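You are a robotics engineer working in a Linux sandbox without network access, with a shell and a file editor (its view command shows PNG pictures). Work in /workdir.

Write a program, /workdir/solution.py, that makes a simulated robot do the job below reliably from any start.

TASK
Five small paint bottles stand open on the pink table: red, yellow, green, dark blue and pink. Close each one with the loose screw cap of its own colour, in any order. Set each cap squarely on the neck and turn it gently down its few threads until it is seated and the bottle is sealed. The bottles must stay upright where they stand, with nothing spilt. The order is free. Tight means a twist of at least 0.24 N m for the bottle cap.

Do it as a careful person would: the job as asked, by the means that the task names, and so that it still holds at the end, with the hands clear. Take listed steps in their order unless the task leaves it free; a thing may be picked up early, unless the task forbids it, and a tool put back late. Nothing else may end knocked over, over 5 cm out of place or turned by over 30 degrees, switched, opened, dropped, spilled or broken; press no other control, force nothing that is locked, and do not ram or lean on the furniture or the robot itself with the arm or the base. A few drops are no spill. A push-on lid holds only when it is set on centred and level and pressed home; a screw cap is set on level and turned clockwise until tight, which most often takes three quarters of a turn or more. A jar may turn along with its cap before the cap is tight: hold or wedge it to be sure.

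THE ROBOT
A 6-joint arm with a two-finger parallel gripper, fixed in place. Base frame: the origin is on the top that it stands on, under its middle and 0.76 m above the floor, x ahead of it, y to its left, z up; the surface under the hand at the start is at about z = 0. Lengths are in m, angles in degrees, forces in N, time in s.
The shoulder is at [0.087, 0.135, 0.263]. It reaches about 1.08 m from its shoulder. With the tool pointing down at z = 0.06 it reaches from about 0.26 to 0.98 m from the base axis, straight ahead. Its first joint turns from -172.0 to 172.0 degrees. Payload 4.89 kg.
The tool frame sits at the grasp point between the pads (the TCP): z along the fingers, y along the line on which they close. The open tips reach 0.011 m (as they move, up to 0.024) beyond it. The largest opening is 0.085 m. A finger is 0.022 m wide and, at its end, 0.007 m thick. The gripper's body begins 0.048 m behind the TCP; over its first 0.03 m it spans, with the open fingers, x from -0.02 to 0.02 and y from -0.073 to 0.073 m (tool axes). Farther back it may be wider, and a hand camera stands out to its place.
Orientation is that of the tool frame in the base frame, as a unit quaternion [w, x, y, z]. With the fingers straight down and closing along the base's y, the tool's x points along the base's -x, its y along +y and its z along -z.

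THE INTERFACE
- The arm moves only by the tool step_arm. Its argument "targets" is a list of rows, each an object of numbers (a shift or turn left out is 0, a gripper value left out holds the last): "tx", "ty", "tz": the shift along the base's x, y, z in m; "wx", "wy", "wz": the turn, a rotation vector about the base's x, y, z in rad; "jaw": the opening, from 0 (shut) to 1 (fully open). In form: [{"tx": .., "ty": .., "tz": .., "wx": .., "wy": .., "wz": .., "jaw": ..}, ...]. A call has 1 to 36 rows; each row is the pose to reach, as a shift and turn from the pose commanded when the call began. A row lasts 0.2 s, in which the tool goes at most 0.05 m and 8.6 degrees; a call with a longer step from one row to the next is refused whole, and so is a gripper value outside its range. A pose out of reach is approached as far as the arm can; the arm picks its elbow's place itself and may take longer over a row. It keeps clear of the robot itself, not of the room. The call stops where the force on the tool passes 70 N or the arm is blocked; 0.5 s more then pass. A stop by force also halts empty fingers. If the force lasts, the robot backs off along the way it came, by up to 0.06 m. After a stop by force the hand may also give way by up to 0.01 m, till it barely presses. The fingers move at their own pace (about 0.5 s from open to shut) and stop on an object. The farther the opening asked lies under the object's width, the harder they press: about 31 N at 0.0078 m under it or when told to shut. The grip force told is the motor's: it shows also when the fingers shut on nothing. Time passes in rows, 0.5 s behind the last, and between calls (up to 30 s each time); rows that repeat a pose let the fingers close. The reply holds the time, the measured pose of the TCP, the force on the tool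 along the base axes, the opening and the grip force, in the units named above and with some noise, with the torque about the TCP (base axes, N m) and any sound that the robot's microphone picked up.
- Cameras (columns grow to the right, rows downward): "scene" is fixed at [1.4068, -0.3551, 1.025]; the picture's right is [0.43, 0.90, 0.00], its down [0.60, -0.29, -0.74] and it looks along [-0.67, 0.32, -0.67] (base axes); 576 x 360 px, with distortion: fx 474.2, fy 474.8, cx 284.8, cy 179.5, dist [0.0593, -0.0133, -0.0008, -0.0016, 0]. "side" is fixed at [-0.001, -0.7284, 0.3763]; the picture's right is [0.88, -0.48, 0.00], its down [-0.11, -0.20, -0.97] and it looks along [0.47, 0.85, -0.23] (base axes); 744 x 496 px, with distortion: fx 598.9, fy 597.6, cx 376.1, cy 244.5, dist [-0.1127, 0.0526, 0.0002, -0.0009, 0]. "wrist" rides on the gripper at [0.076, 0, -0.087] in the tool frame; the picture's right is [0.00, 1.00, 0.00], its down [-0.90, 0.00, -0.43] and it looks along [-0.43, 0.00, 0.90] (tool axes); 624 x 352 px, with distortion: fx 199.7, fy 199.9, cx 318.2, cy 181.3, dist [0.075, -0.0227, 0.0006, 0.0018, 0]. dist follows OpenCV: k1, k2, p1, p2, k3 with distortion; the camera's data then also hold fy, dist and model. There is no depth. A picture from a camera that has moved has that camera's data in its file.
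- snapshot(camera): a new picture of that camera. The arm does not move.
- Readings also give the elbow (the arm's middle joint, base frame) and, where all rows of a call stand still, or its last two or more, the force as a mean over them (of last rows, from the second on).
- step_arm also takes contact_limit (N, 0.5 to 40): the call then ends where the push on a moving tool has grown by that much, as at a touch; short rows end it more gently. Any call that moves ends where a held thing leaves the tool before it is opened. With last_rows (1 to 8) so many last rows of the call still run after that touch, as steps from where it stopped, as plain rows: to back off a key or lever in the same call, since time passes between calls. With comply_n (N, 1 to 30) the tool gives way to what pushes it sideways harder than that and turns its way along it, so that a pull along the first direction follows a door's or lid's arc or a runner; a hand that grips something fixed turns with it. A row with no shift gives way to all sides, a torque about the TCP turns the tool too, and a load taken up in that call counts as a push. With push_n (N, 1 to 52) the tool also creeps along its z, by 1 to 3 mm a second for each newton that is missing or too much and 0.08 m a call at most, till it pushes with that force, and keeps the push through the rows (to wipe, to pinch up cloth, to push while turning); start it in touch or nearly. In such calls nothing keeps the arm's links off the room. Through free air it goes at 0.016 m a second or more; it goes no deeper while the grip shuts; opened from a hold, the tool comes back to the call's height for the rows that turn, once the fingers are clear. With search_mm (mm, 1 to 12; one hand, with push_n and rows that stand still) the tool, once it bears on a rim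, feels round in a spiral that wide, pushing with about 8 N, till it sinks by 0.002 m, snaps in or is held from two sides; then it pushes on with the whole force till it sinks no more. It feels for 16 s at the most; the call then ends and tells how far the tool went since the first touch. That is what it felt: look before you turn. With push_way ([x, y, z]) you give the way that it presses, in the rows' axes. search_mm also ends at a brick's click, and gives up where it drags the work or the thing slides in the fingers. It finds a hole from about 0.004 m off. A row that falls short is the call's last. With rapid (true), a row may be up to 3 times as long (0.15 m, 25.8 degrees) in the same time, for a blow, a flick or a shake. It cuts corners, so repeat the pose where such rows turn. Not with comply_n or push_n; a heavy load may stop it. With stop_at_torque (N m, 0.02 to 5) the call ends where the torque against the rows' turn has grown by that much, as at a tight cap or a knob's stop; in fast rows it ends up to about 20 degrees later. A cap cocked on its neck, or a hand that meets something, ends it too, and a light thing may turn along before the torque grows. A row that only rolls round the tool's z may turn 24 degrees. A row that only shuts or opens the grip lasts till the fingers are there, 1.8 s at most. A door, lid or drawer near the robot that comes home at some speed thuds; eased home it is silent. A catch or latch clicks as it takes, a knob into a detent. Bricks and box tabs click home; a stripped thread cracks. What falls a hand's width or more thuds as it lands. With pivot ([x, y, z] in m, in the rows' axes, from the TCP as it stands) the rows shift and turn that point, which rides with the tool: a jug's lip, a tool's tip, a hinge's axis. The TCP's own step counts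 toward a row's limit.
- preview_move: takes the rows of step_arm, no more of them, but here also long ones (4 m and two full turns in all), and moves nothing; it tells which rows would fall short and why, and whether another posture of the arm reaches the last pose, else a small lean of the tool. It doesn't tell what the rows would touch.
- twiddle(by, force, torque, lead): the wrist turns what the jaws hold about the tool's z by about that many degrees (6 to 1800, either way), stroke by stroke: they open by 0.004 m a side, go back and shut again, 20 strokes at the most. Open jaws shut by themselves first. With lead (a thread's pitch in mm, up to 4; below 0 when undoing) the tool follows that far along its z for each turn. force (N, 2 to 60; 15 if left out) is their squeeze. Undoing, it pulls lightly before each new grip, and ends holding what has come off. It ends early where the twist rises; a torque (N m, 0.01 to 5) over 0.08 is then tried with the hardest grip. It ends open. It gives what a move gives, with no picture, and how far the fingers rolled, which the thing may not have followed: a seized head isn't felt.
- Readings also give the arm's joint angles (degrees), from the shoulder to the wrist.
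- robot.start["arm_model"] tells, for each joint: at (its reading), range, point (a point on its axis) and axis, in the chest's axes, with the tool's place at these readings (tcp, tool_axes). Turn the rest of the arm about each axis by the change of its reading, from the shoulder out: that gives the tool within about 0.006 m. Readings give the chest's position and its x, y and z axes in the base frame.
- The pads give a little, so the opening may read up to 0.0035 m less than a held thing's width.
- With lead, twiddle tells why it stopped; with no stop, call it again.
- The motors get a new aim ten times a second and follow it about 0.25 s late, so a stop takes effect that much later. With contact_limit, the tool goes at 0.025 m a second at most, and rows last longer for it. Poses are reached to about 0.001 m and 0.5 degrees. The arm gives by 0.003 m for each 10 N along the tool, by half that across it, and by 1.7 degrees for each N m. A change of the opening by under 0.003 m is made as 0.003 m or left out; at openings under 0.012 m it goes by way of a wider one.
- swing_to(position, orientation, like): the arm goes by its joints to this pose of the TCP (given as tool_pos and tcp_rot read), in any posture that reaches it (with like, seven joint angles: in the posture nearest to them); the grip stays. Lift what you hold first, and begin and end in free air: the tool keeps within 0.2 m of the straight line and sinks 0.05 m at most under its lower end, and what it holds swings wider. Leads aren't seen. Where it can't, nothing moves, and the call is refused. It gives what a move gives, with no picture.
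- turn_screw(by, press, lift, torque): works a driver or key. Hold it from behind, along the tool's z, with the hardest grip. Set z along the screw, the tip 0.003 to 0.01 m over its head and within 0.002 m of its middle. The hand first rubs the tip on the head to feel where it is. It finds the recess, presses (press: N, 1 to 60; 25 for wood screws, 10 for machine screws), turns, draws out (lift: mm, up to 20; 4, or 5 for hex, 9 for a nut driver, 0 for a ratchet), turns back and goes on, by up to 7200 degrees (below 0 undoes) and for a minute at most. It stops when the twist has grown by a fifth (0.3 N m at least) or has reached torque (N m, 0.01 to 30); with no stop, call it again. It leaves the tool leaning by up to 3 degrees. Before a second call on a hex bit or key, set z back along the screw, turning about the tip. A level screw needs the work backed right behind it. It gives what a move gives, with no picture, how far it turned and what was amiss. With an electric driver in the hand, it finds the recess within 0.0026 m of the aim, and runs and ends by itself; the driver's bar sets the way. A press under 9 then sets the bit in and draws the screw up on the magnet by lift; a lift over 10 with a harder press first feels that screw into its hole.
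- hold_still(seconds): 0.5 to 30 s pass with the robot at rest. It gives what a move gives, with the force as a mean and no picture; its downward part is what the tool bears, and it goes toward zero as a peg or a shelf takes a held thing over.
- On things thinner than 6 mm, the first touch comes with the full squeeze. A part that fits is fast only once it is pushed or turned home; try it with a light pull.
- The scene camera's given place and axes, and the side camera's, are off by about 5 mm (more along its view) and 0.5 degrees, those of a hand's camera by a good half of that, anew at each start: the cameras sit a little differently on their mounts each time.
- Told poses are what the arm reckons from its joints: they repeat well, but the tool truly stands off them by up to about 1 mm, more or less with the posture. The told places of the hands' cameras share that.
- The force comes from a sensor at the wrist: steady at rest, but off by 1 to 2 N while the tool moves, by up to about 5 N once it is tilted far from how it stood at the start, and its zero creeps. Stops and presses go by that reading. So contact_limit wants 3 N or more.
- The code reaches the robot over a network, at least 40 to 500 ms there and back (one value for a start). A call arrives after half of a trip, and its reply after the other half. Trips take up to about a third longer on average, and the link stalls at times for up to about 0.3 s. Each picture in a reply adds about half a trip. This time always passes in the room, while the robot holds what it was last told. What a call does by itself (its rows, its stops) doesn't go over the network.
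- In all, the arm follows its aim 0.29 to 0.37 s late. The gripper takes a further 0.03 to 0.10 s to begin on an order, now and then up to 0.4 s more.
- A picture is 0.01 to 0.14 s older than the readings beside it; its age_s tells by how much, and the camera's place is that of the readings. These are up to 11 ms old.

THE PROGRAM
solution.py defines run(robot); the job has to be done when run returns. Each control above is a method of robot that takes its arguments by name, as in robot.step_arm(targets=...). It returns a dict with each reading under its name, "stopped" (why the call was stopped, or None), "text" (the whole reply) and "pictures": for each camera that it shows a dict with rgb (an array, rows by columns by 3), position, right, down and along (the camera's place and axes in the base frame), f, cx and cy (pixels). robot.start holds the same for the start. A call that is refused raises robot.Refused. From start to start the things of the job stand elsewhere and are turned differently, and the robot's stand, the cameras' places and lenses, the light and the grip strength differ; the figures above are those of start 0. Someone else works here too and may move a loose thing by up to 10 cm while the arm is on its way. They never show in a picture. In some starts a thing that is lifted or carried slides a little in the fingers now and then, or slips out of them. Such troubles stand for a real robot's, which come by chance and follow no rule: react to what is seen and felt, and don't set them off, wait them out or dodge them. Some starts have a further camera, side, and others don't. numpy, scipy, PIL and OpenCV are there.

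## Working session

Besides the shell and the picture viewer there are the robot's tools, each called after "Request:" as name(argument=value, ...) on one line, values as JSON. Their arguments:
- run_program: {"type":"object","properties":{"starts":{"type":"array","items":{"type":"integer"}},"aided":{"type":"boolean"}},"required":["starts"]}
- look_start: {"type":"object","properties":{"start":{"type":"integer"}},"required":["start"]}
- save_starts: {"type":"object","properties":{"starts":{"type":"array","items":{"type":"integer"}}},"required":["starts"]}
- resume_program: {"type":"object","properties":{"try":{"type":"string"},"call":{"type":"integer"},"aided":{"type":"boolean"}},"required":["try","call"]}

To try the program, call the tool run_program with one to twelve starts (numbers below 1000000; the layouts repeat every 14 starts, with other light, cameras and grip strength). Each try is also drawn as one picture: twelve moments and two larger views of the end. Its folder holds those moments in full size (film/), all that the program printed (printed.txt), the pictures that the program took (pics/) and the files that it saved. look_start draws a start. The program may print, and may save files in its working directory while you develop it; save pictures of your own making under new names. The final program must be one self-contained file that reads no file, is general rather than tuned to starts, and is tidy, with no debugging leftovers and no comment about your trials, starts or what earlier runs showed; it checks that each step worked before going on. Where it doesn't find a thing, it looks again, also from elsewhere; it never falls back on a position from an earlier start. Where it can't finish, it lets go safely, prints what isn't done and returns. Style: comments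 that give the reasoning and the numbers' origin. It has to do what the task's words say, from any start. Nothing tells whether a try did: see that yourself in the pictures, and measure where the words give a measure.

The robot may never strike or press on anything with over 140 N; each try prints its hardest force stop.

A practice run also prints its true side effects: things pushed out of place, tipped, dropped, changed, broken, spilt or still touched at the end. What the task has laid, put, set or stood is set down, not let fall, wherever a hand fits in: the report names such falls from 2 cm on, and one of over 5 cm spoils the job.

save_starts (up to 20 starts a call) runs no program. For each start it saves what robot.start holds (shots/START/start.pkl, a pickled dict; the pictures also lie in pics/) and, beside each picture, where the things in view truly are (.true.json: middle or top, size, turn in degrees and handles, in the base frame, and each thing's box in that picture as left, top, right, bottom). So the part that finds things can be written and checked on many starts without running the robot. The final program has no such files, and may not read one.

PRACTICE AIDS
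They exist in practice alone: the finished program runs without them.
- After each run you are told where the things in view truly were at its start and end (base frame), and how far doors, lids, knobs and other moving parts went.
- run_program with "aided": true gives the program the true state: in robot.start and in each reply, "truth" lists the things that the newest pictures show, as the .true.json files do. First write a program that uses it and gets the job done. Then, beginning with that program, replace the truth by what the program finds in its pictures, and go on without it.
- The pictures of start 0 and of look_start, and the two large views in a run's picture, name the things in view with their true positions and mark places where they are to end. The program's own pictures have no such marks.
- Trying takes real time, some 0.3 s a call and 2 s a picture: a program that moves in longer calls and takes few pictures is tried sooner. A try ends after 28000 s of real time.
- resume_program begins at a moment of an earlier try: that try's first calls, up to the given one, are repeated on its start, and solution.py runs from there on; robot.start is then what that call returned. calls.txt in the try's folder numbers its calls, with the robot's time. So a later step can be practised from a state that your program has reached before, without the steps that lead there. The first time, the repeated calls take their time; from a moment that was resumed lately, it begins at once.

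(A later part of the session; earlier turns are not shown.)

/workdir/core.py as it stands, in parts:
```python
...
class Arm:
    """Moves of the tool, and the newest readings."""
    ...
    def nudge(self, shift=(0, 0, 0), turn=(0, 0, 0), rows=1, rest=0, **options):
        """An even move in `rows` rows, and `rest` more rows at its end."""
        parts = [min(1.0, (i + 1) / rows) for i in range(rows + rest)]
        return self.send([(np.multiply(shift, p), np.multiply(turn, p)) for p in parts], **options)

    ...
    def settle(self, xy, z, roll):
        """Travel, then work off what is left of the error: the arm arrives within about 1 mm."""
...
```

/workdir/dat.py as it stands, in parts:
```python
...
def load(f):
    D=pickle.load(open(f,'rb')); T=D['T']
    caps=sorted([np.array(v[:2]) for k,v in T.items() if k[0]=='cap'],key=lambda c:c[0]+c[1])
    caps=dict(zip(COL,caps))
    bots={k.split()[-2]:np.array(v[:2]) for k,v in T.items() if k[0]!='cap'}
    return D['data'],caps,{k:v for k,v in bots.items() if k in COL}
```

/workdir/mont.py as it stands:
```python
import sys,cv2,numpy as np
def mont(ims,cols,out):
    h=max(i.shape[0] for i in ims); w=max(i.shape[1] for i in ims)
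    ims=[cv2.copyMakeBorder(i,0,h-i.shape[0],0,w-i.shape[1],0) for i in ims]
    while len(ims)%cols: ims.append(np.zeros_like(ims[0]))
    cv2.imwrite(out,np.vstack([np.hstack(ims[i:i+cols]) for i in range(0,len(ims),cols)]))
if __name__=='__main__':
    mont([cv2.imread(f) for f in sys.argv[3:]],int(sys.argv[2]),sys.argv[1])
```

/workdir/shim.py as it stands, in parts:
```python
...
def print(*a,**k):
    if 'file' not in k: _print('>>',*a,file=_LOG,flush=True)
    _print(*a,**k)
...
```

View /workdir/runs/011_start42/film.png

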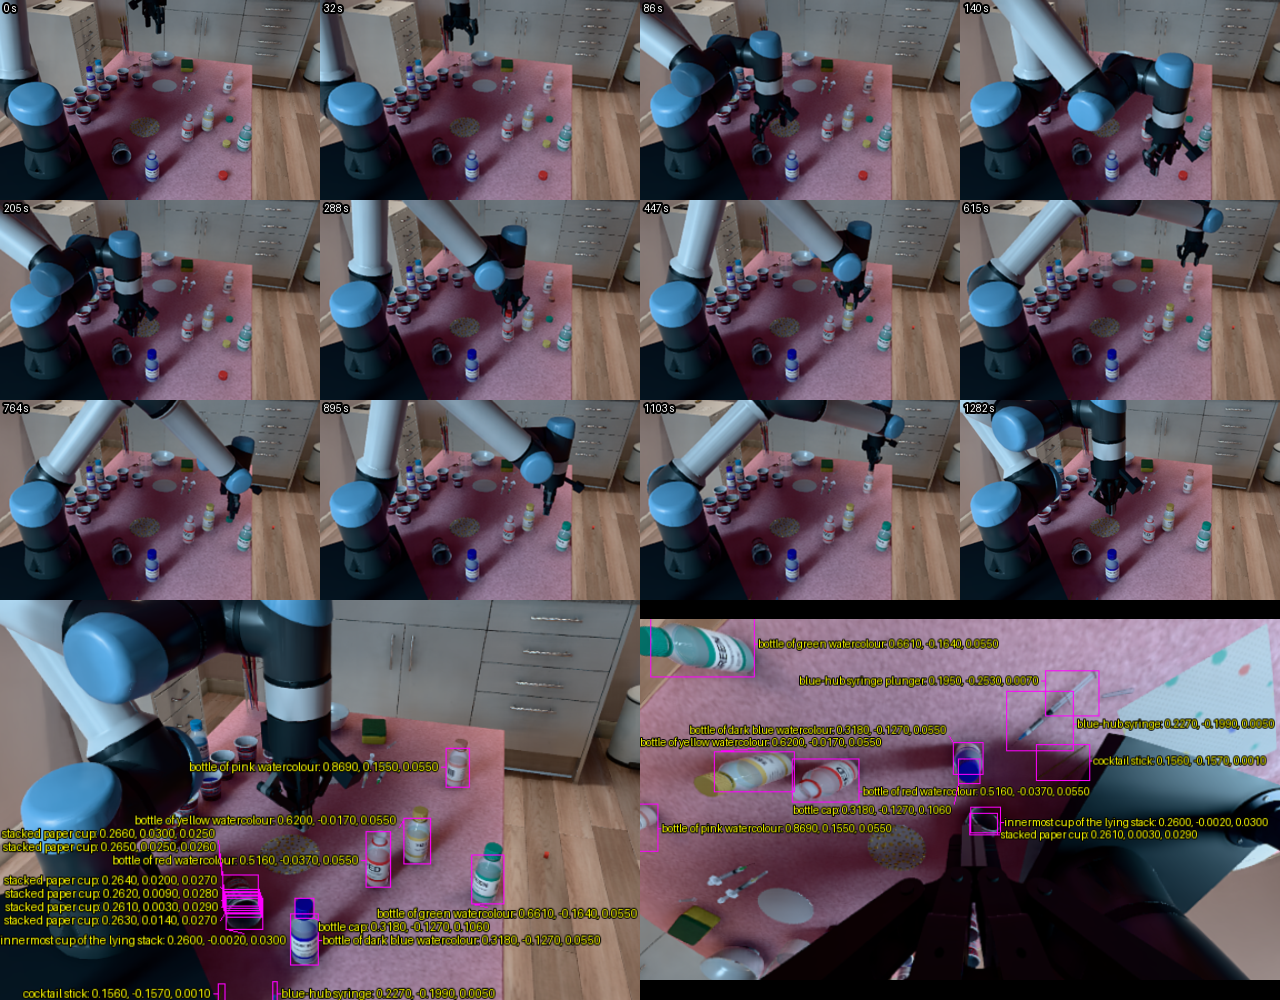

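```bash
cd /workdir; cat > lg.sh <<'E'
#!/bin/bash
# usage: lg.sh run pattern [from] [to]
sed -e 's/, /,/g' -e 's/stopped in row \([0-9]*\): the force on the tool changed.*was as[a-z]* */TOUCH\1 /' runs/$1/log.txt | awk -v a=${3:-0} -v b=${4:-99999} '{if ($1+0>0) n=$1+0; if (n>=a && n<=b) print}' | grep -E "$2" | cut -c1-${W:-235}
E
chmod +x lg.sh; ./lg.sh 011_start42 . 114 131; ./lg.sh 011_start42 'limit|>>'; grep -n 'passed' runs/011_start42/calls.txt | cut -c1-500 | head -3;  ./lg.sh 011_start42 'pick_cap/(descend|grip|rise).*cap|set_on/(desc|trav)'
```

```text
114 recover/rise t 236.7 d[0.0 0.0 32.0] [0.3175,-0.1273,0.1693] lean -0.1 -0.2 roll -160.0 F [-0.5,0.6,0.9] T [-0.08,-0.06,-0.01] w 0.0 29.2   | bot [0.317,-0.126,0.055] -23/0 | cap [0.317,-0.126,0.106] -165/0
115 find_bottle/find/measure/view_from_above/travel t 239.2 d[133.6 145.0 -9.3] [0.4508,0.018,0.159] lean 0.1 0.2 roll -159.9 F [0.1,0.1,0.5] T [-0.01,-0.01,0.0] w 0.0 28.8  
116 find_bottle/find/measure/view_from_above SNAP 34
   fit 3 [ 0.5158 -0.033 ] 0.62 red
117 find_bottle/find/measure/view_from_above/travel t 241.1 d[4.8 -0.9 1.0] [0.4558,0.0167,0.1608] lean -0.3 -0.1 roll -160.0 F [0.3,0.3,1.9] T [-0.06,0.04,0.0] w 0.0 28.7  
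118 find_bottle/find/measure/view_from_above SNAP 35
   fit 3 [ 0.5157 -0.0325] 0.62 red
119 pick_cap/grip t 243.6 d[0.0 0.0 0.0] [0.4558,0.0168,0.1608] lean -0.3 -0.1 roll -160.0 F [0.28,0.41,1.87] T [-0.05,0.06,0.0] w 0.0504 0.1  
120 pick_cap/find/measure/view_from_above/travel t 245.8 d[18.5 -183.9 -0.8] [0.4742,-0.1672,0.1593] lean 0.1 -0.2 roll -160.0 F [0.3,0.4,0.6] T [-0.04,0.05,0.01] w 0.0504 0.0  
121 pick_cap/find/measure/view_from_above SNAP 36
   fit 1 [ 0.5156 -0.2376] 0.72 red
122 pick_cap/settle/travel t 247.9 d[42.1 -66.7 0.7] [0.5168,-0.2346,0.1603] lean -0.2 -0.0 roll -159.8 F [0.3,1.1,1.4] T [-0.16,0.05,0.0] w 0.0504 0.1   | cap [0.516,-0.233,0.008] 45/0
123 pick_cap/settle t 249.2 d[-0.5 0.7 -0.3] [0.516,-0.2332,0.1604] lean -0.1 -0.1 roll -159.7 F [0.2,0.6,1.1] T [-0.09,0.03,0.0] w 0.0504 0.1   | cap [0.516,-0.233,0.008] 45/0
124 pick_cap/settle t 250.5 d[0.3 -0.7 -0.4] [0.5166,-0.2341,0.1597] lean 0.2 0.3 roll -160.5 F [0.5,0.7,1.8] T [-0.11,0.07,-0.01] w 0.0504 0.0   | cap [0.516,-0.233,0.008] 45/0
125 pick_cap/descend t 258.5 d[0.0 0.0 -107.7] [0.5165,-0.234,0.0522] lean 0.2 0.3 roll -160.5 F [0.2,0.0,1.8] T [0.0,0.02,0.01] w 0.0504 0.0   | cap [0.516,-0.233,0.008] 45/0
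126 pick_cap/settle/travel t 260.0 d[-0.2 0.1 -0.2] [0.5165,-0.2339,0.0522] lean -0.1 -0.1 roll -160.3 F [0.1,0.3,1.6] T [-0.03,0.02,0.01] w 0.0504 0.1   | cap [0.516,-0.233,0.008] 45/0
127 pick_cap/descend t 263.5 d[0.0 0.0 -25.2] [0.5162,-0.234,0.0264] lean -0.1 -0.1 roll -159.8 F [0.5,0.1,1.3] T [-0.01,0.07,0.01] w 0.0504 0.1   | cap [0.516,-0.233,0.008] 45/0
128 pick_cap/grip t 265.3 d[0.0 0.0 0.0] [0.5162,-0.2339,0.0265] lean -0.1 -0.1 roll -159.8 F [0.48,-0.17,1.47] T [0.07,0.06,0.02] w 0.0272 35.9   | cap [0.516,-0.233,0.008] 45/0
129 pick_cap/rise t 267.4 d[0.0 0.0 143.5] [0.516,-0.2336,0.1707] lean -0.1 -0.1 roll -159.8 F [1.0,0.3,0.3] T [-0.05,0.13,-0.01] w 0.0272 35.3   | cap [0.515,-0.233,0.152] 45/0
130 find_bottle/find/measure/view_from_above/travel t 270.3 d[-60.5 251.1 -10.7] [0.4554,0.0173,0.1593] lean 0.0 0.1 roll -160.4 F [0.4,0.2,1.2] T [-0.01,0.04,0.0] w 0.0269 33.9   | cap [0.455,0.018,0.151] 65/0
131 find_bottle/find/measure/view_from_above SNAP 37
   fit 3 [ 0.5155 -0.0327] 0.63 red
113 tighten t 235.4 d[0.3 -0.7 -0.5] [0.3177,-0.1277,0.138] lean -0.2 -0.3 roll -160.0 F [-0.23,2.73,64.99] T [0.06,0.03,0.0] w 0.0 25.9 stopped in row 6: the force on the tool passed its limit at 84 N (the   | bot [0.318,-0.127,0.055]
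>> Setback at the dark blue bottle: the press on the cap was cut short.
>> The red bottle is closed and tight.
>> Setback at the yellow bottle: the cap did not get tight.
>> Setback at the green bottle: the cap did not slip over the neck.
>> Setback at the pink bottle: the cap did not slip over the neck.
347 tighten t 694.0 d[0.6 1.5 -3.3] [0.318,-0.1267,0.1373] lean -0.8 -0.1 roll -158.9 F [-1.56,0.7,64.75] T [-0.18,0.11,0.0] w 0.0 25.8 stopped in row 6: the force on the tool passed its limit at 85 N (the   | bot [0.318,-0.127,0.055] 
>> Setback at the dark blue bottle: the press on the cap was cut short.
>> The yellow bottle is closed and tight.
>> The green bottle is closed and tight.
>> Setback at the pink bottle: the cap did not slip over the neck.
513 tighten t 1000.9 d[0.2 -0.2 0.5] [0.3183,-0.1271,0.1378] lean 0.1 -0.1 roll -160.3 F [-0.1,0.6,4.8] T [-0.02,0.09,0.02] w 0.0 26.2 stopped in row 3: the force on the tool passed its limit at 86 N (the   | bot [0.318,-0.127,0.055] -
>> Setback at the dark blue bottle: the press on the cap was cut short.
>> Setback at the pink bottle: the cap did not get tight.
616 tighten t 1193.7 d[-0.0 -0.4 -0.5] [0.3186,-0.1279,0.1378] lean 0.5 0.3 roll -160.7 F [0.86,-0.25,63.68] T [-0.04,0.08,0.0] w 0.0 26.2 stopped in row 6: the force on the tool passed its limit at 97 N (the   | bot [0.318,-0.127,0.05
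>> Setback at the dark blue bottle: the press on the cap was cut short.
>> The pink bottle is closed and tight.
663 tighten t 1278.7 d[0.3 -0.7 -0.3] [0.3178,-0.1275,0.1377] lean 0.1 0.1 roll -160.4 F [-0.4,0.6,6.2] T [-0.01,-0.01,0.01] w 0.0 25.9 stopped in row 4: the force on the tool passed its limit at 80 N (the   | bot [0.318,-0.127,0.055] 
>> Setback at the dark blue bottle: the press on the cap was cut short.
>> Not done: the dark blue bottle (the press on the cap was cut short).
72 pick_cap/descend t 151.1 d[0.0 0.0 -108.0] [0.4107,-0.3397,0.0522] lean 0.0 -0.2 roll -159.7 F [-0.1,1.5,1.0] T [-0.2,-0.01,0.01] w 0.0499 0.1   | cap [0.41,-0.339,0.008] 45/0
78 pick_cap/descend t 161.1 d[0.0 0.0 -25.1] [0.4109,-0.3396,0.0274] lean 0.1 0.2 roll -160.3 F [-0.5,0.3,1.5] T [-0.04,-0.07,0.0] w 0.0499 0.0   | cap [0.41,-0.339,0.008] 45/0
79 pick_cap/grip t 163.4 d[0.0 0.0 0.0] [0.4109,-0.3397,0.0276] lean 0.2 0.3 roll -160.3 F [-0.6,0.27,1.67] T [0.01,-0.14,0.0] w 0.0272 36.0   | cap [0.411,-0.339,0.008] 45/0
80 pick_cap/rise t 165.5 d[0.0 0.0 142.4] [0.4104,-0.3394,0.1695] lean 0.1 0.3 roll -160.3 F [-0.2,0.2,0.3] T [-0.03,-0.04,-0.01] w 0.0272 36.1   | cap [0.41,-0.339,0.15] 45/0
83 set_on/travel t 170.9 d[27.9 -69.8 0.3] [0.317,-0.1259,0.1607] lean 0.3 -0.0 roll -160.4 F [0.8,0.7,0.6] T [-0.09,0.12,0.01] w 0.0272 35.4   | bot [0.317,-0.125,0.055] -22/0 | cap [0.317,-0.125,0.141] 51/0
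86 set_on/descend t 176.6 d[0.0 0.0 -23.3] [0.3167,-0.126,0.1282] lean 0.2 0.0 roll -160.0 F [-0.5,1.6,2.8] T [-0.09,0.05,0.02] w 0.0272 35.9 TOUCH11 | bot [0.317,-0.126,0.055] -21/0 | cap [0.317,-0.125,0.109] 51/0
125 pick_cap/descend t 258.5 d[0.0 0.0 -107.7] [0.5165,-0.234,0.0522] lean 0.2 0.3 roll -160.5 F [0.2,0.0,1.8] T [0.0,0.02,0.01] w 0.0504 0.0   | cap [0.516,-0.233,0.008] 45/0
127 pick_cap/descend t 263.5 d[0.0 0.0 -25.2] [0.5162,-0.234,0.0264] lean -0.1 -0.1 roll -159.8 F [0.5,0.1,1.3] T [-0.01,0.07,0.01] w 0.0504 0.1   | cap [0.516,-0.233,0.008] 45/0
128 pick_cap/grip t 265.3 d[0.0 0.0 0.0] [0.5162,-0.2339,0.0265] lean -0.1 -0.1 roll -159.8 F [0.48,-0.17,1.47] T [0.07,0.06,0.02] w 0.0272 35.9   | cap [0.516,-0.233,0.008] 45/0
129 pick_cap/rise t 267.4 d[0.0 0.0 143.5] [0.516,-0.2336,0.1707] lean -0.1 -0.1 roll -159.8 F [1.0,0.3,0.3] T [-0.05,0.13,-0.01] w 0.0272 35.3   | cap [0.515,-0.233,0.152] 45/0
132 set_on/travel t 272.4 d[60.3 -46.0 0.7] [0.5155,-0.0288,0.16] lean 0.3 -0.1 roll -160.0 F [-0.4,1.0,0.6] T [-0.14,-0.05,0.0] w 0.0269 34.0   | bot [0.516,-0.028,0.055] -11/0 | cap [0.515,-0.028,0.152] 61/0
137 set_on/descend t 280.7 d[0.0 0.0 -22.7] [0.5159,-0.0285,0.1267] lean -0.4 -0.3 roll -159.7 F [0.2,0.4,1.8] T [-0.07,0.03,0.01] w 0.0269 34.3 TOUCH12 | bot [0.516,-0.028,0.055] -11/0 | cap [0.515,-0.028,0.118] 61/1
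208 pick_cap/descend t 416.4 d[0.0 0.0 -108.1] [0.6206,-0.1268,0.0521] lean -0.3 -0.0 roll 4.9 F [0.1,0.3,1.1] T [-0.04,0.01,0.01] w 0.0504 0.0   | cap [0.622,-0.127,0.008] 45/0
211 pick_cap/descend t 422.6 d[0.0 0.0 -24.9] [0.6203,-0.1277,0.0275] lean 0.2 -0.2 roll 4.8 F [0.5,1.0,1.4] T [-0.14,0.08,0.01] w 0.0504 0.0   | cap [0.622,-0.127,0.008] 45/0
212 pick_cap/grip t 424.6 d[0.0 0.0 0.0] [0.6203,-0.1277,0.0279] lean 0.1 -0.1 roll 4.8 F [-0.13,0.71,1.91] T [-0.1,-0.04,0.01] w 0.0272 35.7   | cap [0.621,-0.129,0.008] 45/0
213 pick_cap/rise t 426.7 d[0.0 0.0 142.1] [0.6202,-0.1277,0.1694] lean -0.0 -0.1 roll 4.8 F [0.3,1.0,0.5] T [-0.14,0.04,-0.02] w 0.0272 36.0   | cap [0.621,-0.128,0.153] 46/0
217 set_on/travel t 436.3 d[63.6 -40.9 -0.3] [0.6183,-0.0159,0.1599] lean 0.2 -0.1 roll -160.0 F [-0.1,1.3,1.4] T [-0.19,-0.03,0.01] w 0.0272 36.0   | bot [0.619,-0.016,0.055] 68/0 | cap [0.617,-0.015,0.146] -138/0
219 set_on/descend t 440.4 d[0.0 0.0 -23.6] [0.619,-0.0163,0.132] lean -0.3 0.1 roll -160.1 F [1.0,0.8,1.8] T [-0.09,0.14,0.02] w 0.0272 35.9 TOUCH10 | bot [0.619,-0.016,0.055] 68/0 | cap [0.618,-0.015,0.118] -138/0
287 pick_cap/descend t 563.7 d[0.0 0.0 -107.8] [0.729,-0.0211,0.0521] lean 0.1 0.2 roll -160.1 F [0.6,0.3,0.8] T [-0.04,0.08,0.02] w 0.0504 0.1   | cap [0.728,-0.021,0.008] 45/0
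291 pick_cap/descend t 571.4 d[0.0 0.0 -25.1] [0.7289,-0.0211,0.0262] lean 0.1 0.2 roll -160.1 F [0.9,0.8,1.3] T [-0.12,0.12,0.02] w 0.0504 0.2   | cap [0.728,-0.021,0.008] 45/0
292 pick_cap/grip t 573.4 d[0.0 0.0 0.0] [0.729,-0.0211,0.0267] lean 0.3 0.2 roll -160.1 F [0.46,0.88,1.03] T [-0.12,0.03,0.01] w 0.0272 35.7   | cap [0.729,-0.021,0.008] 45/0
293 pick_cap/rise t 575.5 d[0.0 0.0 143.3] [0.7289,-0.0214,0.1701] lean 0.2 0.2 roll -160.1 F [-0.9,1.3,0.6] T [-0.18,-0.12,-0.01] w 0.0272 35.5   | cap [0.728,-0.021,0.152] 45/0
296 set_on/travel t 579.7 d[54.2 -54.2 0.2] [0.6652,-0.1664,0.16] lean 0.2 -0.1 roll -159.9 F [0.1,1.2,0.9] T [-0.17,0.02,0.01] w 0.0272 36.1   | bot [0.665,-0.165,0.055] -72/0 | cap [0.665,-0.166,0.142] 30/0
302 set_on/descend t 588.4 d[0.0 0.0 -23.6] [0.6656,-0.1663,0.1363] lean 0.2 -0.1 roll -159.9 F [-0.1,0.6,2.2] T [-0.07,0.0,0.02] w 0.0272 35.2 TOUCH7 | bot [0.665,-0.165,0.055] -72/0 | cap [0.665,-0.166,0.118] 30/0
316 pick_cap/descend t 624.9 d[0.0 0.0 -108.3] [0.8333,0.0845,0.0518] lean 0.2 0.3 roll -70.0 F [0.4,0.7,1.1] T [-0.09,0.05,0.02] w 0.0499 0.0   | cap [0.834,0.085,0.008] 45/0
318 pick_cap/descend t 629.9 d[0.0 0.0 -24.9] [0.8332,0.0844,0.0269] lean -0.0 -0.2 roll -69.9 F [1.0,1.0,1.2] T [-0.13,0.15,0.02] w 0.0499 0.1   | cap [0.834,0.085,0.008] 45/0
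319 pick_cap/grip t 631.9 d[0.0 0.0 0.0] [0.8331,0.0845,0.0272] lean -0.0 -0.2 roll -69.9 F [0.86,0.76,2.06] T [-0.08,0.14,0.02] w 0.0272 35.7   | cap [0.834,0.085,0.008] 45/0
320 pick_cap/rise t 634.0 d[0.0 0.0 142.8] [0.8331,0.0845,0.1697] lean 0.0 -0.3 roll -69.9 F [0.2,0.7,0.2] T [-0.1,0.04,-0.01] w 0.0272 35.9   | cap [0.834,0.085,0.151] 45/0
323 set_on/travel t 640.1 d[72.8 -21.2 -0.6] [0.8683,0.1559,0.1595] lean -0.1 0.2 roll -160.1 F [0.1,0.4,0.5] T [-0.07,0.02,0.0] w 0.0272 35.9   | bot [0.868,0.156,0.055] -159/0 | cap [0.867,0.156,0.144] 137/0
325 set_on/descend t 644.1 d[0.0 0.0 -23.8] [0.8681,0.1561,0.1335] lean 0.4 0.1 roll -160.0 F [0.4,1.0,1.6] T [-0.13,0.07,0.01] w 0.0272 35.4 TOUCH9 | bot [0.868,0.156,0.055] -159/0 | cap [0.867,0.156,0.118] 137/0
387 pick_cap/descend t 764.4 d[0.0 0.0 -107.2] [0.7279,-0.0222,0.0528] lean 0.3 -0.2 roll -159.9 F [0.3,0.7,2.3] T [-0.1,0.05,0.01] w 0.0496 0.0   | cap [0.728,-0.022,0.008] 45/0
393 pick_cap/descend t 774.6 d[0.0 0.0 -25.5] [0.728,-0.0212,0.0265] lean -0.3 -0.0 roll -160.0 F [1.0,-0.1,1.6] T [0.0,0.15,0.02] w 0.0496 0.0   | cap [0.728,-0.022,0.008] 45/0
394 pick_cap/grip t 776.5 d[0.0 0.0 0.0] [0.7279,-0.0212,0.0267] lean -0.3 -0.0 roll -160.0 F [1.33,0.06,1.57] T [-0.02,0.2,0.01] w 0.0272 35.5   | cap [0.728,-0.022,0.008] 45/0
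395 pick_cap/rise t 778.5 d[0.0 0.0 143.3] [0.7279,-0.0214,0.1701] lean -0.3 -0.0 roll -160.0 F [0.1,1.6,0.4] T [-0.23,0.02,-0.01] w 0.0272 35.7   | cap [0.728,-0.022,0.153] 45/0
398 set_on/travel t 782.7 d[52.9 -53.3 0.1] [0.6642,-0.1657,0.1601] lean -0.3 -0.4 roll -159.7 F [0.3,0.7,0.8] T [-0.12,0.07,0.0] w 0.0272 35.8   | bot [0.665,-0.165,0.055] -72/0 | cap [0.664,-0.166,0.143] 30/1
401 set_on/descend t 788.8 d[0.0 0.0 -23.6] [0.6641,-0.1654,0.1256] lean 0.0 0.1 roll -159.9 F [0.2,0.8,1.9] T [-0.1,0.1,0.01] w 0.0272 35.2 TOUCH12 | bot [0.664,-0.166,0.055] -72/0 | cap [0.664,-0.165,0.109] 30/0
473 pick_cap/descend t 920.2 d[0.0 0.0 -108.4] [0.833,0.0842,0.0518] lean -0.5 0.2 roll -75.1 F [0.7,0.2,1.9] T [-0.06,0.1,0.03] w 0.0499 0.0   | cap [0.834,0.085,0.008] 42/0
479 pick_cap/descend t 930.2 d[0.0 0.0 -24.6] [0.8331,0.0845,0.027] lean 0.0 0.0 roll -75.1 F [0.1,-0.3,1.4] T [0.02,0.01,0.02] w 0.0499 0.0   | cap [0.834,0.085,0.008] 42/0
480 pick_cap/grip t 932.1 d[0.0 0.0 0.0] [0.8331,0.0845,0.0272] lean 0.1 -0.1 roll -75.1 F [-0.19,0.09,1.69] T [-0.03,-0.07,0.01] w 0.0272 35.1   | cap [0.833,0.085,0.008] 42/0
481 pick_cap/rise t 934.2 d[0.0 0.0 142.8] [0.8328,0.0847,0.1704] lean 0.1 -0.1 roll -75.1 F [0.8,0.3,0.2] T [-0.07,0.12,-0.01] w 0.0272 35.5   | cap [0.833,0.085,0.151] 42/0
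484 set_on/travel t 940.3 d[72.4 -21.9 0.7] [0.8675,0.155,0.1596] lean -0.2 0.1 roll -160.6 F [-0.1,0.5,0.0] T [-0.09,0.0,0.01] w 0.0272 35.1   | bot [0.868,0.156,0.055] -159/0 | cap [0.866,0.155,0.141] 132/0
487 set_on/descend t 945.2 d[0.0 0.0 -23.0] [0.8679,0.1558,0.1373] lean -0.1 0.1 roll -159.6 F [-0.2,0.5,1.3] T [-0.08,-0.01,0.01] w 0.0272 35.0 TOUCH7 | bot [0.868,0.156,0.055] -159/0 | cap [0.867,0.156,0.118] 131/0
521 pick_cap/descend t 1024.1 d[0.0 0.0 -108.2] [0.8328,0.0857,0.0516] lean -0.1 -0.2 roll -69.7 F [0.1,0.3,1.6] T [-0.06,0.01,0.02] w 0.0496 0.2   | cap [0.833,0.086,0.008] 42/0
527 pick_cap/descend t 1034.2 d[0.0 0.0 -25.3] [0.833,0.086,0.0265] lean -0.1 -0.2 roll -69.8 F [-0.2,-0.3,1.4] T [0.03,-0.02,0.01] w 0.0496 0.0   | cap [0.833,0.086,0.008] 42/0
528 pick_cap/grip t 1036.1 d[0.0 0.0 0.0] [0.8329,0.0861,0.0267] lean -0.1 -0.2 roll -70.2 F [0.11,0.07,1.51] T [-0.04,0.06,0.01] w 0.0272 36.0   | cap [0.833,0.086,0.008] 42/0
529 pick_cap/rise t 1038.2 d[0.0 0.0 143.3] [0.8325,0.0859,0.1699] lean -0.1 -0.2 roll -70.2 F [0.0,0.5,0.4] T [-0.08,0.02,-0.01] w 0.0269 35.8   | cap [0.833,0.086,0.154] 41/0
532 set_on/travel t 1044.3 d[71.6 -21.4 0.0] [0.8676,0.1555,0.1599] lean -0.2 0.3 roll -160.1 F [0.0,0.7,0.8] T [-0.14,0.02,0.0] w 0.0269 35.8   | bot [0.868,0.156,0.055] -159/0 | cap [0.867,0.156,0.148] 136/0
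538 set_on/descend t 1053.8 d[0.0 0.0 -23.5] [0.8677,0.1555,0.1301] lean -0.2 0.0 roll -160.3 F [0.3,1.4,1.3] T [-0.21,0.07,0.02] w 0.0269 36.0 TOUCH10 | bot [0.869,0.156,0.055] -159/0 | cap [0.867,0.156,0.118] 136/0
```

```bash
cd /workdir; W=200 ./lg.sh 011_start42 'run_down t' 200 560; python3 - <<'E'
import re
cur=[];last=None
for l in open('/workdir/runs/011_start42/log.txt'):
    m=re.match(r'(\d+) tighten t .* d\[(.*?)\] (\[.*?\]).*roll (\S+) F (\[.*?\]) T (\[.*?\]).*',l)
    if m:
        y=re.findall(r'\] (-?\d+)/',l); F=eval(m[5]); T=eval(m[6])
        if float(m[4])>-158.5: cur.append('%.2f(%s)'%(T[2],y[0]))
        elif F[2]>5: cur.append('%.0fN'%F[2])
        last=m[1],m[3],y
    elif cur and 'tighten' not in l: print(last,' '.join(cur)); cur=[]
E
W=200 ./lg.sh 011_start42 'tighten t' 655 664; grep -n '^113' runs/011_start42/calls.txt | cut -c1-900
```

```text
220 run_down t 443.0 d[0.0 0.0 0.0] [0.62,-0.0165,0.1317] lean 0.2 -0.2 roll -160.0 F [-0.31,0.53,13.09] T [-0.29,-0.02,0.0] w 0.0272 35.6   | bot [0.619,-0.016,0.055] 68/1 | cap [0.619,-0.016,0.118] 
221 run_down t 447.4 d[0.0 0.0 0.0] [0.6189,-0.0157,0.1218] lean 0.3 0.2 roll -52.1 F [-2.6,1.6,13.7] T [0.0,0.27,0.04] w 0.0272 36.0   | bot [0.62,-0.015,0.055] 35/0 | cap [0.62,-0.015,0.108] 114/0
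222 run_down t 451.9 d[0.0 0.0 0.0] [0.6204,-0.0162,0.1208] lean 0.6 -0.4 roll 56.4 F [1.5,1.3,14.9] T [0.1,0.08,0.02] w 0.0272 35.6   | bot [0.621,-0.018,0.055] 24/0 | cap [0.621,-0.018,0.107] 6/1
223 run_down t 454.2 d[0.0 0.0 0.0] [0.6191,-0.0161,0.1209] lean 0.3 -0.6 roll 56.3 F [0.5,0.14,3.08] T [0.02,-0.03,0.0] w 0.0272 35.9   | bot [0.62,-0.018,0.055] 24/0 | cap [0.62,-0.018,0.107] 6/0
402 run_down t 791.2 d[0.0 0.0 0.0] [0.6645,-0.1655,0.1255] lean -0.2 0.2 roll -159.9 F [-1.84,2.31,13.61] T [-0.05,0.26,0.01] w 0.0272 35.5   | bot [0.665,-0.166,0.055] -72/0 | cap [0.665,-0.166,0.10
403 run_down t 795.7 d[0.0 0.0 0.0] [0.6654,-0.1658,0.1245] lean 0.0 0.0 roll -52.5 F [-0.5,1.3,13.4] T [0.04,-0.04,0.04] w 0.0272 35.6   | bot [0.665,-0.166,0.055] -74/0 | cap [0.665,-0.166,0.107] -7
404 run_down t 800.1 d[0.0 0.0 0.0] [0.6657,-0.1665,0.1231] lean -0.2 -0.0 roll 55.5 F [-0.2,1.6,13.9] T [-0.23,0.05,0.03] w 0.0272 35.6   | bot [0.665,-0.166,0.055] -75/0 | cap [0.665,-0.166,0.106] 1
405 run_down t 802.4 d[0.0 0.0 0.0] [0.6645,-0.1657,0.1232] lean -0.4 0.2 roll 55.6 F [0.9,0.6,3.05] T [-0.14,0.06,0.01] w 0.0272 35.2   | bot [0.664,-0.165,0.055] -75/0 | cap [0.664,-0.166,0.106] 175
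539 run_down t 1056.2 d[0.0 0.0 0.0] [0.8683,0.1555,0.1304] lean 0.2 0.1 roll -160.4 F [-0.8,0.01,13.14] T [-0.05,-0.1,0.0] w 0.0269 35.8   | bot [0.869,0.156,0.055] -159/0 | cap [0.868,0.156,0.118] 1
540 run_down t 1060.8 d[0.0 0.0 0.0] [0.8679,0.1559,0.1199] lean 0.5 0.5 roll -52.2 F [-0.9,0.6,13.9] T [-0.22,0.17,0.04] w 0.0269 35.6   | bot [0.869,0.157,0.055] 162/1 | cap [0.869,0.156,0.108] 28/1
541 run_down t 1065.2 d[0.0 0.0 0.0] [0.8683,0.1563,0.1191] lean 0.7 0.1 roll 55.9 F [0.4,0.7,13.3] T [-0.04,0.21,0.04] w 0.0269 35.5   | bot [0.87,0.156,0.055] 157/1 | cap [0.869,0.156,0.107] -80/1
542 run_down t 1067.5 d[0.0 0.0 0.0] [0.867,0.1556,0.1192] lean 0.7 0.1 roll 55.7 F [0.85,0.82,3.13] T [-0.06,0.12,0.0] w 0.0269 35.8   | bot [0.868,0.155,0.055] 157/1 | cap [0.868,0.155,0.107] -80/1
('113', '[0.3177, -0.1277, 0.138]', ['-23', '-165']) 11N 17N 30N 45N 53N 62N 61N 65N
('173', '[0.5157, -0.039, 0.1335]', ['-71']) 8N 19N 31N 41N 54N 63N 62N 64N 0.29(-69) 0.34(-70) 0.32(-70) 0.00(-71)
('277', '[0.6213, -0.0186, 0.1385]', ['20', '-104']) 7N 22N 28N 43N 52N 64N 62N 64N 0.04(24) 0.05(24) 0.04(24) 0.05(24) 0.06(24) 0.04(24) 0.04(24) 0.04(24) 0.04(24) 0.04(24) 0.03(24) 0.05(24) 0.04(23) 0.05(23) 0.06(23) 0.05(23) 0.05(23) 0.06(23) 0.04(23) 0.04(23) 0.05(23) 0.08(23) 0.11(23) 0.14(23) 0.19(22) 0.21(22) 0.23(22) 0.23(21) 0.23(21) 0.21(21) -0.01(20)
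('347', '[0.318, -0.1267, 0.1373]', ['-23', '-165']) 11N 16N 34N 40N 54N 65N
('373', '[0.6215, -0.0175, 0.137]', ['15', '-116']) 6N 27N 29N 41N 53N 63N 62N 62N 0.27(20) 0.29(20) 0.37(17) 0.34(16) 0.01(15)
('459', '[0.6646, -0.1646, 0.1386]', ['-99', '93']) 8N 18N 28N 41N 55N 60N 63N 61N 0.06(-75) 0.05(-75) 0.05(-75) 0.05(-75) 0.05(-75) 0.05(-75) 0.05(-75) 0.08(-75) 0.11(-75) 0.16(-76) 0.18(-76) 0.21(-76) 0.25(-77) 0.26(-77) 0.27(-78) 0.28(-78) 0.29(-79) 0.27(-79) 0.25(-79) 0.27(-80) 0.23(-81) 0.29(-83) 0.28(-85) 0.26(-87) 0.27(-89) 0.23(-91) 0.25(-92) 0.27(-95) 0.27(-97) 0.27(-99) 0.01(-99)
('513', '[0.3183, -0.1271, 0.1378]', ['-23', '-165']) 10N 19N 26N 43N 55N 60N 64N
('595', '[0.8697, 0.1553, 0.1381]', ['153', '174']) 7N 19N 29N 41N 53N 62N 64N 61N 0.06(157) 0.04(157) 0.05(157) 0.05(157) 0.05(157) 0.05(157) 0.04(157) 0.04(157) 0.04(157) 0.03(157) 0.04(157) 0.05(157) 0.04(157) 0.04(157) 0.04(157) 0.04(156) 0.05(156) 0.04(156) 0.04(156) 0.04(156) 0.05(156) 0.09(156) 0.14(156) 0.16(156) 0.20(156) 0.20(155) 0.19(155) 0.21(154) 0.19(154) 0.20(153) -0.01(153)
('616', '[0.3186, -0.1279, 0.1378]', ['-23', '-165']) 10N 18N 32N 40N 55N 65N 61N 64N
('640', '[0.8694, 0.1555, 0.1372]', ['151', '163']) 6N 20N 29N 40N 51N 64N 63N 61N 0.30(153) 0.30(153) 0.36(152) 0.01(151)
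('663', '[0.3178, -0.1275, 0.1377]', ['-23', '-165']) 10N 16N 32N 41N 52N 64N 61N 6N
655 tighten t 1262.8 d[0.0 0.0 0.0] [0.3179,-0.1275,0.1377] lean 0.2 -0.1 roll -160.4 F [0.47,-0.18,1.39] T [-0.01,0.11,0.02] w 0.0 26.0   | bot [0.318,-0.127,0.055] -23/0 | cap [0.318,-0.127,0.106] -
656 tighten t 1264.9 d[-0.1 0.3 -2.8] [0.318,-0.1278,0.1375] lean 0.2 -0.1 roll -160.4 F [-0.33,0.97,9.76] T [0.06,0.04,0.02] w 0.0 25.8   | bot [0.318,-0.127,0.055] -23/0 | cap [0.318,-0.127,0.106] -
657 tighten t 1267.0 d[-0.5 1.1 -3.1] [0.3179,-0.1275,0.1374] lean 0.2 -0.3 roll -160.3 F [-1.64,-0.32,15.51] T [0.03,0.1,0.02] w 0.0 25.7   | bot [0.318,-0.127,0.055] -23/0 | cap [0.318,-0.127,0.106]
658 tighten t 1269.0 d[-2.3 1.8 -5.5] [0.3176,-0.1275,0.1372] lean 0.6 0.0 roll -160.8 F [3.42,-0.6,31.82] T [-0.07,-0.14,0.01] w 0.0 26.2   | bot [0.318,-0.127,0.055] -23/0 | cap [0.318,-0.127,0.106]
659 tighten t 1271.1 d[1.0 1.1 -3.4] [0.318,-0.1271,0.1372] lean -0.2 -0.7 roll -159.6 F [-1.31,-3.16,40.78] T [-0.07,-0.01,0.02] w 0.0 25.8   | bot [0.318,-0.127,0.055] -23/0 | cap [0.318,-0.127,0.10
660 tighten t 1273.2 d[-1.8 -0.4 -4.5] [0.3178,-0.1274,0.137] lean 0.2 -0.1 roll -160.4 F [0.7,-0.09,52.26] T [-0.03,-0.05,0.01] w 0.0 25.9   | bot [0.318,-0.127,0.055] -23/0 | cap [0.318,-0.127,0.106
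661 tighten t 1275.2 d[-0.6 1.0 -3.6] [0.3176,-0.1275,0.1369] lean 0.6 0.1 roll -160.9 F [1.86,1.28,64.35] T [0.01,0.01,0.0] w 0.0 26.3   | bot [0.318,-0.127,0.055] -23/0 | cap [0.318,-0.127,0.106] -1
662 tighten t 1277.3 d[0.9 0.7 0.9] [0.3179,-0.1273,0.137] lean -0.1 -0.3 roll -160.0 F [1.62,-2.28,60.88] T [-0.02,0.11,0.01] w 0.0 25.8   | bot [0.318,-0.127,0.055] -23/0 | cap [0.318,-0.127,0.106] 
663 tighten t 1278.7 d[0.3 -0.7 -0.3] [0.3178,-0.1275,0.1377] lean 0.1 0.1 roll -160.4 F [-0.4,0.6,6.2] T [-0.01,-0.01,0.01] w 0.0 25.9 stopped in row 4: the force on the tool passed its limit at 80 N
113:113 235.4 s step_arm
```

```bash
cd /workdir; W=150 ./lg.sh 011_start42 'tighten t' 244 277 | awk 'NR%3==0'; W=150 ./lg.sh 011_start42 'tighten t' 555 595 | awk 'NR<=10 || NR%4==0'; cat > /tmp/m.py <<'E'
import sys,pickle; sys.path.insert(0,'/workdir')
from mont import mont; import cv2,numpy as np
P=pickle.load(open('runs/011_start42/pics.pkl','rb')); ims=[]
for p in P:
    c=[t for t in p['truth'] if t['name']=='bottle cap' and t['centre'][2]>0.13]
    if c:
        im=cv2.resize(p['pic']['rgb'][165:285,258:378,::-1],None,fx=3,fy=3,interpolation=cv2.INTER_CUBIC)
        cv2.putText(im,'%d %s'%(p['n'],np.round(1e3*(np.array(c[0]['centre'])-p['p']))),(5,20),0,0.6,(255,255,255),2); ims.append(im)
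mont(ims[:10],5,'/tmp/a.png')
E
python3 /tmp/m.py
```

```text
246 tighten t 499.3 d[-0.2 -0.1 -0.4] [0.6212,-0.0185,0.1377] lean 0.0 0.5 roll -160.3 F [0.29,-1.03,64.19] T [-0.13,-0.02,0.0] w 0.0 25.5   | bot [0.
249 tighten t 503.1 d[0.0 0.0 0.0] [0.6211,-0.0187,0.1375] lean 0.2 0.7 roll -148.3 F [-0.1,-0.4,64.1] T [-0.26,-0.06,0.04] w 0.0 25.7   | bot [0.62,-
252 tighten t 507.0 d[0.0 0.0 0.0] [0.621,-0.0189,0.1374] lean 0.1 0.7 roll -136.4 F [0.7,-0.1,64.3] T [-0.26,-0.02,0.04] w 0.0 25.5   | bot [0.62,-0.
255 tighten t 510.8 d[0.0 0.0 0.0] [0.6207,-0.0189,0.1371] lean 0.9 1.1 roll -124.8 F [1.6,0.8,61.9] T [-0.34,-0.02,0.04] w 0.0 26.5   | bot [0.62,-0.
258 tighten t 515.0 d[0.0 0.0 0.0] [0.6206,-0.0188,0.137] lean 0.7 0.8 roll -112.6 F [1.1,-2.4,61.8] T [-0.37,0.13,0.05] w 0.0 25.9   | bot [0.62,-0.0
261 tighten t 518.8 d[0.0 0.0 0.0] [0.6204,-0.019,0.1369] lean 0.8 1.0 roll -100.5 F [-1.4,-1.0,62.3] T [-0.38,0.24,0.06] w 0.0 26.1   | bot [0.62,-0.
264 tighten t 522.5 d[0.0 0.0 0.0] [0.6199,-0.0189,0.1367] lean 1.2 0.7 roll -88.7 F [-0.7,-1.6,62.3] T [-0.28,0.28,0.06] w 0.0 25.7   | bot [0.62,-0.
267 tighten t 526.4 d[0.0 0.0 0.0] [0.6197,-0.019,0.1366] lean 1.3 0.9 roll -76.8 F [-1.4,-0.3,62.3] T [-0.5,0.2,0.05] w 0.0 25.5   | bot [0.62,-0.018
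270 tighten t 530.3 d[0.0 0.0 0.0] [0.6194,-0.0188,0.1365] lean 1.7 0.7 roll -65.0 F [-1.0,-0.2,62.6] T [-0.5,0.26,0.14] w 0.0 25.8   | bot [0.62,-0.0
273 tighten t 534.1 d[0.0 0.0 0.0] [0.6193,-0.0187,0.1365] lean 1.8 0.4 roll -52.9 F [-0.6,-1.4,62.0] T [-0.37,0.46,0.23] w 0.0 25.5   | bot [0.62,-0.
276 tighten t 538.0 d[0.0 0.0 0.0] [0.6199,-0.0198,0.1365] lean 2.0 0.4 roll -40.9 F [-0.1,-2.1,61.1] T [-0.35,0.44,0.21] w 0.0 26.3   | bot [0.621,-0
556 tighten t 1094.9 d[0.0 0.0 0.0] [0.8697,0.1551,0.1385] lean 0.1 -0.0 roll -159.6 F [0.67,0.33,1.67] T [-0.09,0.16,0.01] w 0.0 26.2   | bot [0.869,
557 tighten t 1097.0 d[0.2 0.2 -2.9] [0.87,0.1552,0.1383] lean 0.1 -0.0 roll -159.7 F [-0.1,0.32,6.79] T [-0.05,0.19,0.02] w 0.0 25.8   | bot [0.869,0
558 tighten t 1099.0 d[-0.5 0.1 -7.1] [0.8702,0.1555,0.1381] lean 0.3 -0.1 roll -159.6 F [-1.61,-0.69,18.8] T [-0.09,0.21,0.02] w 0.0 26.1   | bot [0.
559 tighten t 1101.1 d[-2.2 -0.8 -6.2] [0.8695,0.1549,0.1376] lean 0.3 0.2 roll -159.8 F [-0.74,1.77,29.06] T [-0.07,0.16,0.01] w 0.0 25.5   | bot [0.
560 tighten t 1103.2 d[-1.4 1.2 -7.3] [0.8694,0.1551,0.1376] lean 0.5 0.0 roll -159.7 F [-1.77,-1.99,41.47] T [-0.19,0.25,0.02] w 0.0 25.6   | bot [0.
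561 tighten t 1105.3 d[-1.8 -0.7 -7.0] [0.8695,0.1551,0.1375] lean 0.2 -0.2 roll -159.6 F [2.78,-0.23,52.6] T [0.01,0.09,0.02] w 0.0 25.6   | bot [0.8
562 tighten t 1107.3 d[0.3 -0.0 -5.8] [0.8697,0.1552,0.1373] lean -0.1 -0.3 roll -159.6 F [-2.29,0.43,62.47] T [-0.02,0.15,0.01] w 0.0 25.6   | bot [0
563 tighten t 1109.4 d[-1.0 0.1 0.1] [0.8696,0.1551,0.1373] lean 0.1 0.1 roll -159.7 F [-1.41,-0.5,63.79] T [-0.15,0.1,0.01] w 0.0 26.0   | bot [0.869
564 tighten t 1111.5 d[-0.4 -0.1 0.8] [0.8695,0.1551,0.1374] lean 0.2 0.1 roll -159.6 F [1.62,-1.23,61.48] T [-0.1,0.05,0.01] w 0.0 26.4   | bot [0.86
565 tighten t 1112.8 d[0.0 0.0 0.0] [0.8694,0.155,0.1374] lean 0.5 0.2 roll -155.7 F [1.7,-1.0,60.4] T [-0.17,0.12,0.06] w 0.0 25.9   | bot [0.869,0.1
567 tighten t 1115.3 d[0.0 0.0 0.0] [0.8693,0.1548,0.1373] lean 0.5 0.5 roll -148.2 F [1.1,-0.8,61.5] T [-0.14,0.06,0.05] w 0.0 25.5   | bot [0.869,0.
571 tighten t 1120.5 d[0.0 0.0 0.0] [0.8692,0.1546,0.1371] lean 0.6 0.9 roll -132.0 F [2.0,-0.4,59.3] T [-0.16,-0.04,0.04] w 0.0 25.4   | bot [0.869,0
575 tighten t 1125.5 d[0.0 0.0 0.0] [0.869,0.1544,0.137] lean 0.8 1.1 roll -116.2 F [2.6,0.0,58.9] T [-0.26,-0.08,0.04] w 0.0 25.8   | bot [0.869,0.15
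579 tighten t 1130.8 d[0.0 0.0 0.0] [0.869,0.1545,0.1369] lean 0.9 1.1 roll -100.3 F [-1.6,-1.4,60.4] T [-0.3,0.04,0.04] w 0.0 25.7   | bot [0.869,0.1
583 tighten t 1135.9 d[0.0 0.0 0.0] [0.8687,0.1542,0.1368] lean 1.3 1.2 roll -84.2 F [-2.4,-1.8,58.9] T [-0.34,0.13,0.04] w 0.0 26.2   | bot [0.869,0.
587 tighten t 1141.1 d[0.0 0.0 0.0] [0.8685,0.1543,0.1367] lean 1.7 0.9 roll -68.1 F [-0.5,-0.8,60.0] T [-0.49,0.22,0.14] w 0.0 25.6   | bot [0.869,0.
591 tighten t 1146.1 d[0.0 0.0 0.0] [0.8688,0.154,0.1366] lean 2.1 0.9 roll -52.6 F [0.6,-1.8,59.3] T [-0.42,0.29,0.19] w 0.0 26.0   | bot [0.869,0.15
595 tighten t 1152.8 d[6.9 -0.1 35.4] [0.8697,0.1553,0.1381] lean 2.6 1.6 roll -40.3 F [0.2,-0.5,2.4] T [-0.03,0.06,-0.01] w 0.0 26.5   | bot [0.869,0
```

View /tmp/a.png

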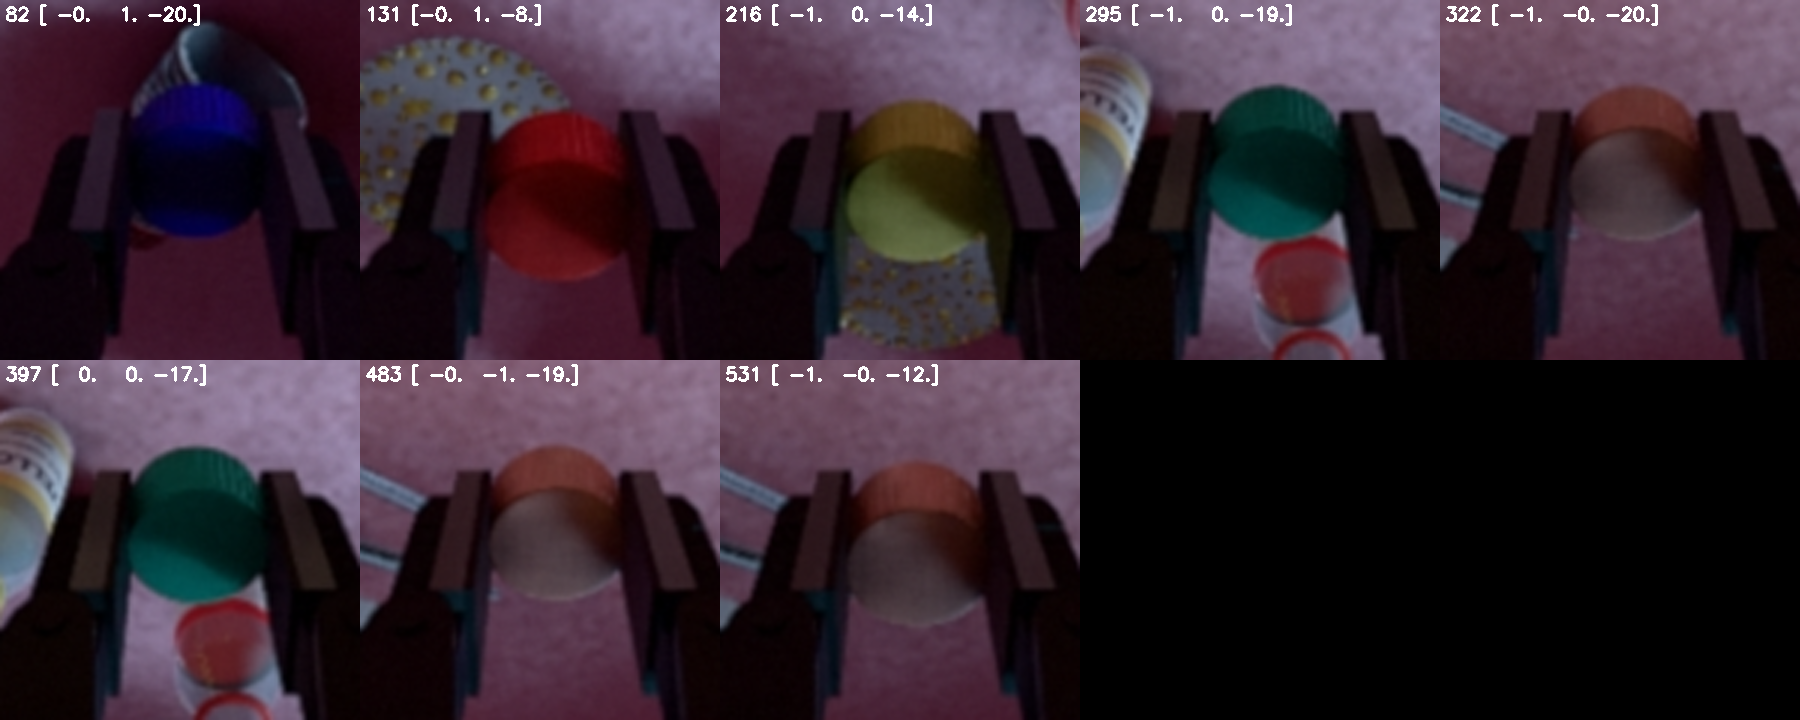

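```bash
cd /workdir; cat core.py shim.py > solution.py; cat >> solution.py <<'E'
def _run(robot):
    arm=Arm(robot); c=np.array([0.6655,-0.1660]); z0=0.1365
    arm.settle(c,z0+0.004,-160)
    for dy in (-2,-1,0,1,2):
        s=''
        for dx in (-2,-1,0,1,2):
            xy=c+np.array([dx,dy])*1e-3
            arm.settle(xy,z0+0.004,-160); p=arm.position
            t=arm.nudge((0,0,z0-0.004-p[2]),rows=8,contact_limit=3)
            q=arm.position
            b=[t_['centre'] for t_ in arm.state['truth'] if 'green water' in t_['name'] and 'bottle' in t_['name']]
            s+=' (%4.1f %4.1f %s %.1f %s)'%(*(1e3*(q[:2]-c)),'X' if t else 'o',1e3*(q[2]-z0),np.round(1e3*(b[0][:2]-c),1))
            arm.nudge((0,0,z0+0.004-q[2]),rows=2,rest=1)
        print(s)
E
echo
```

```text
(no output)
```

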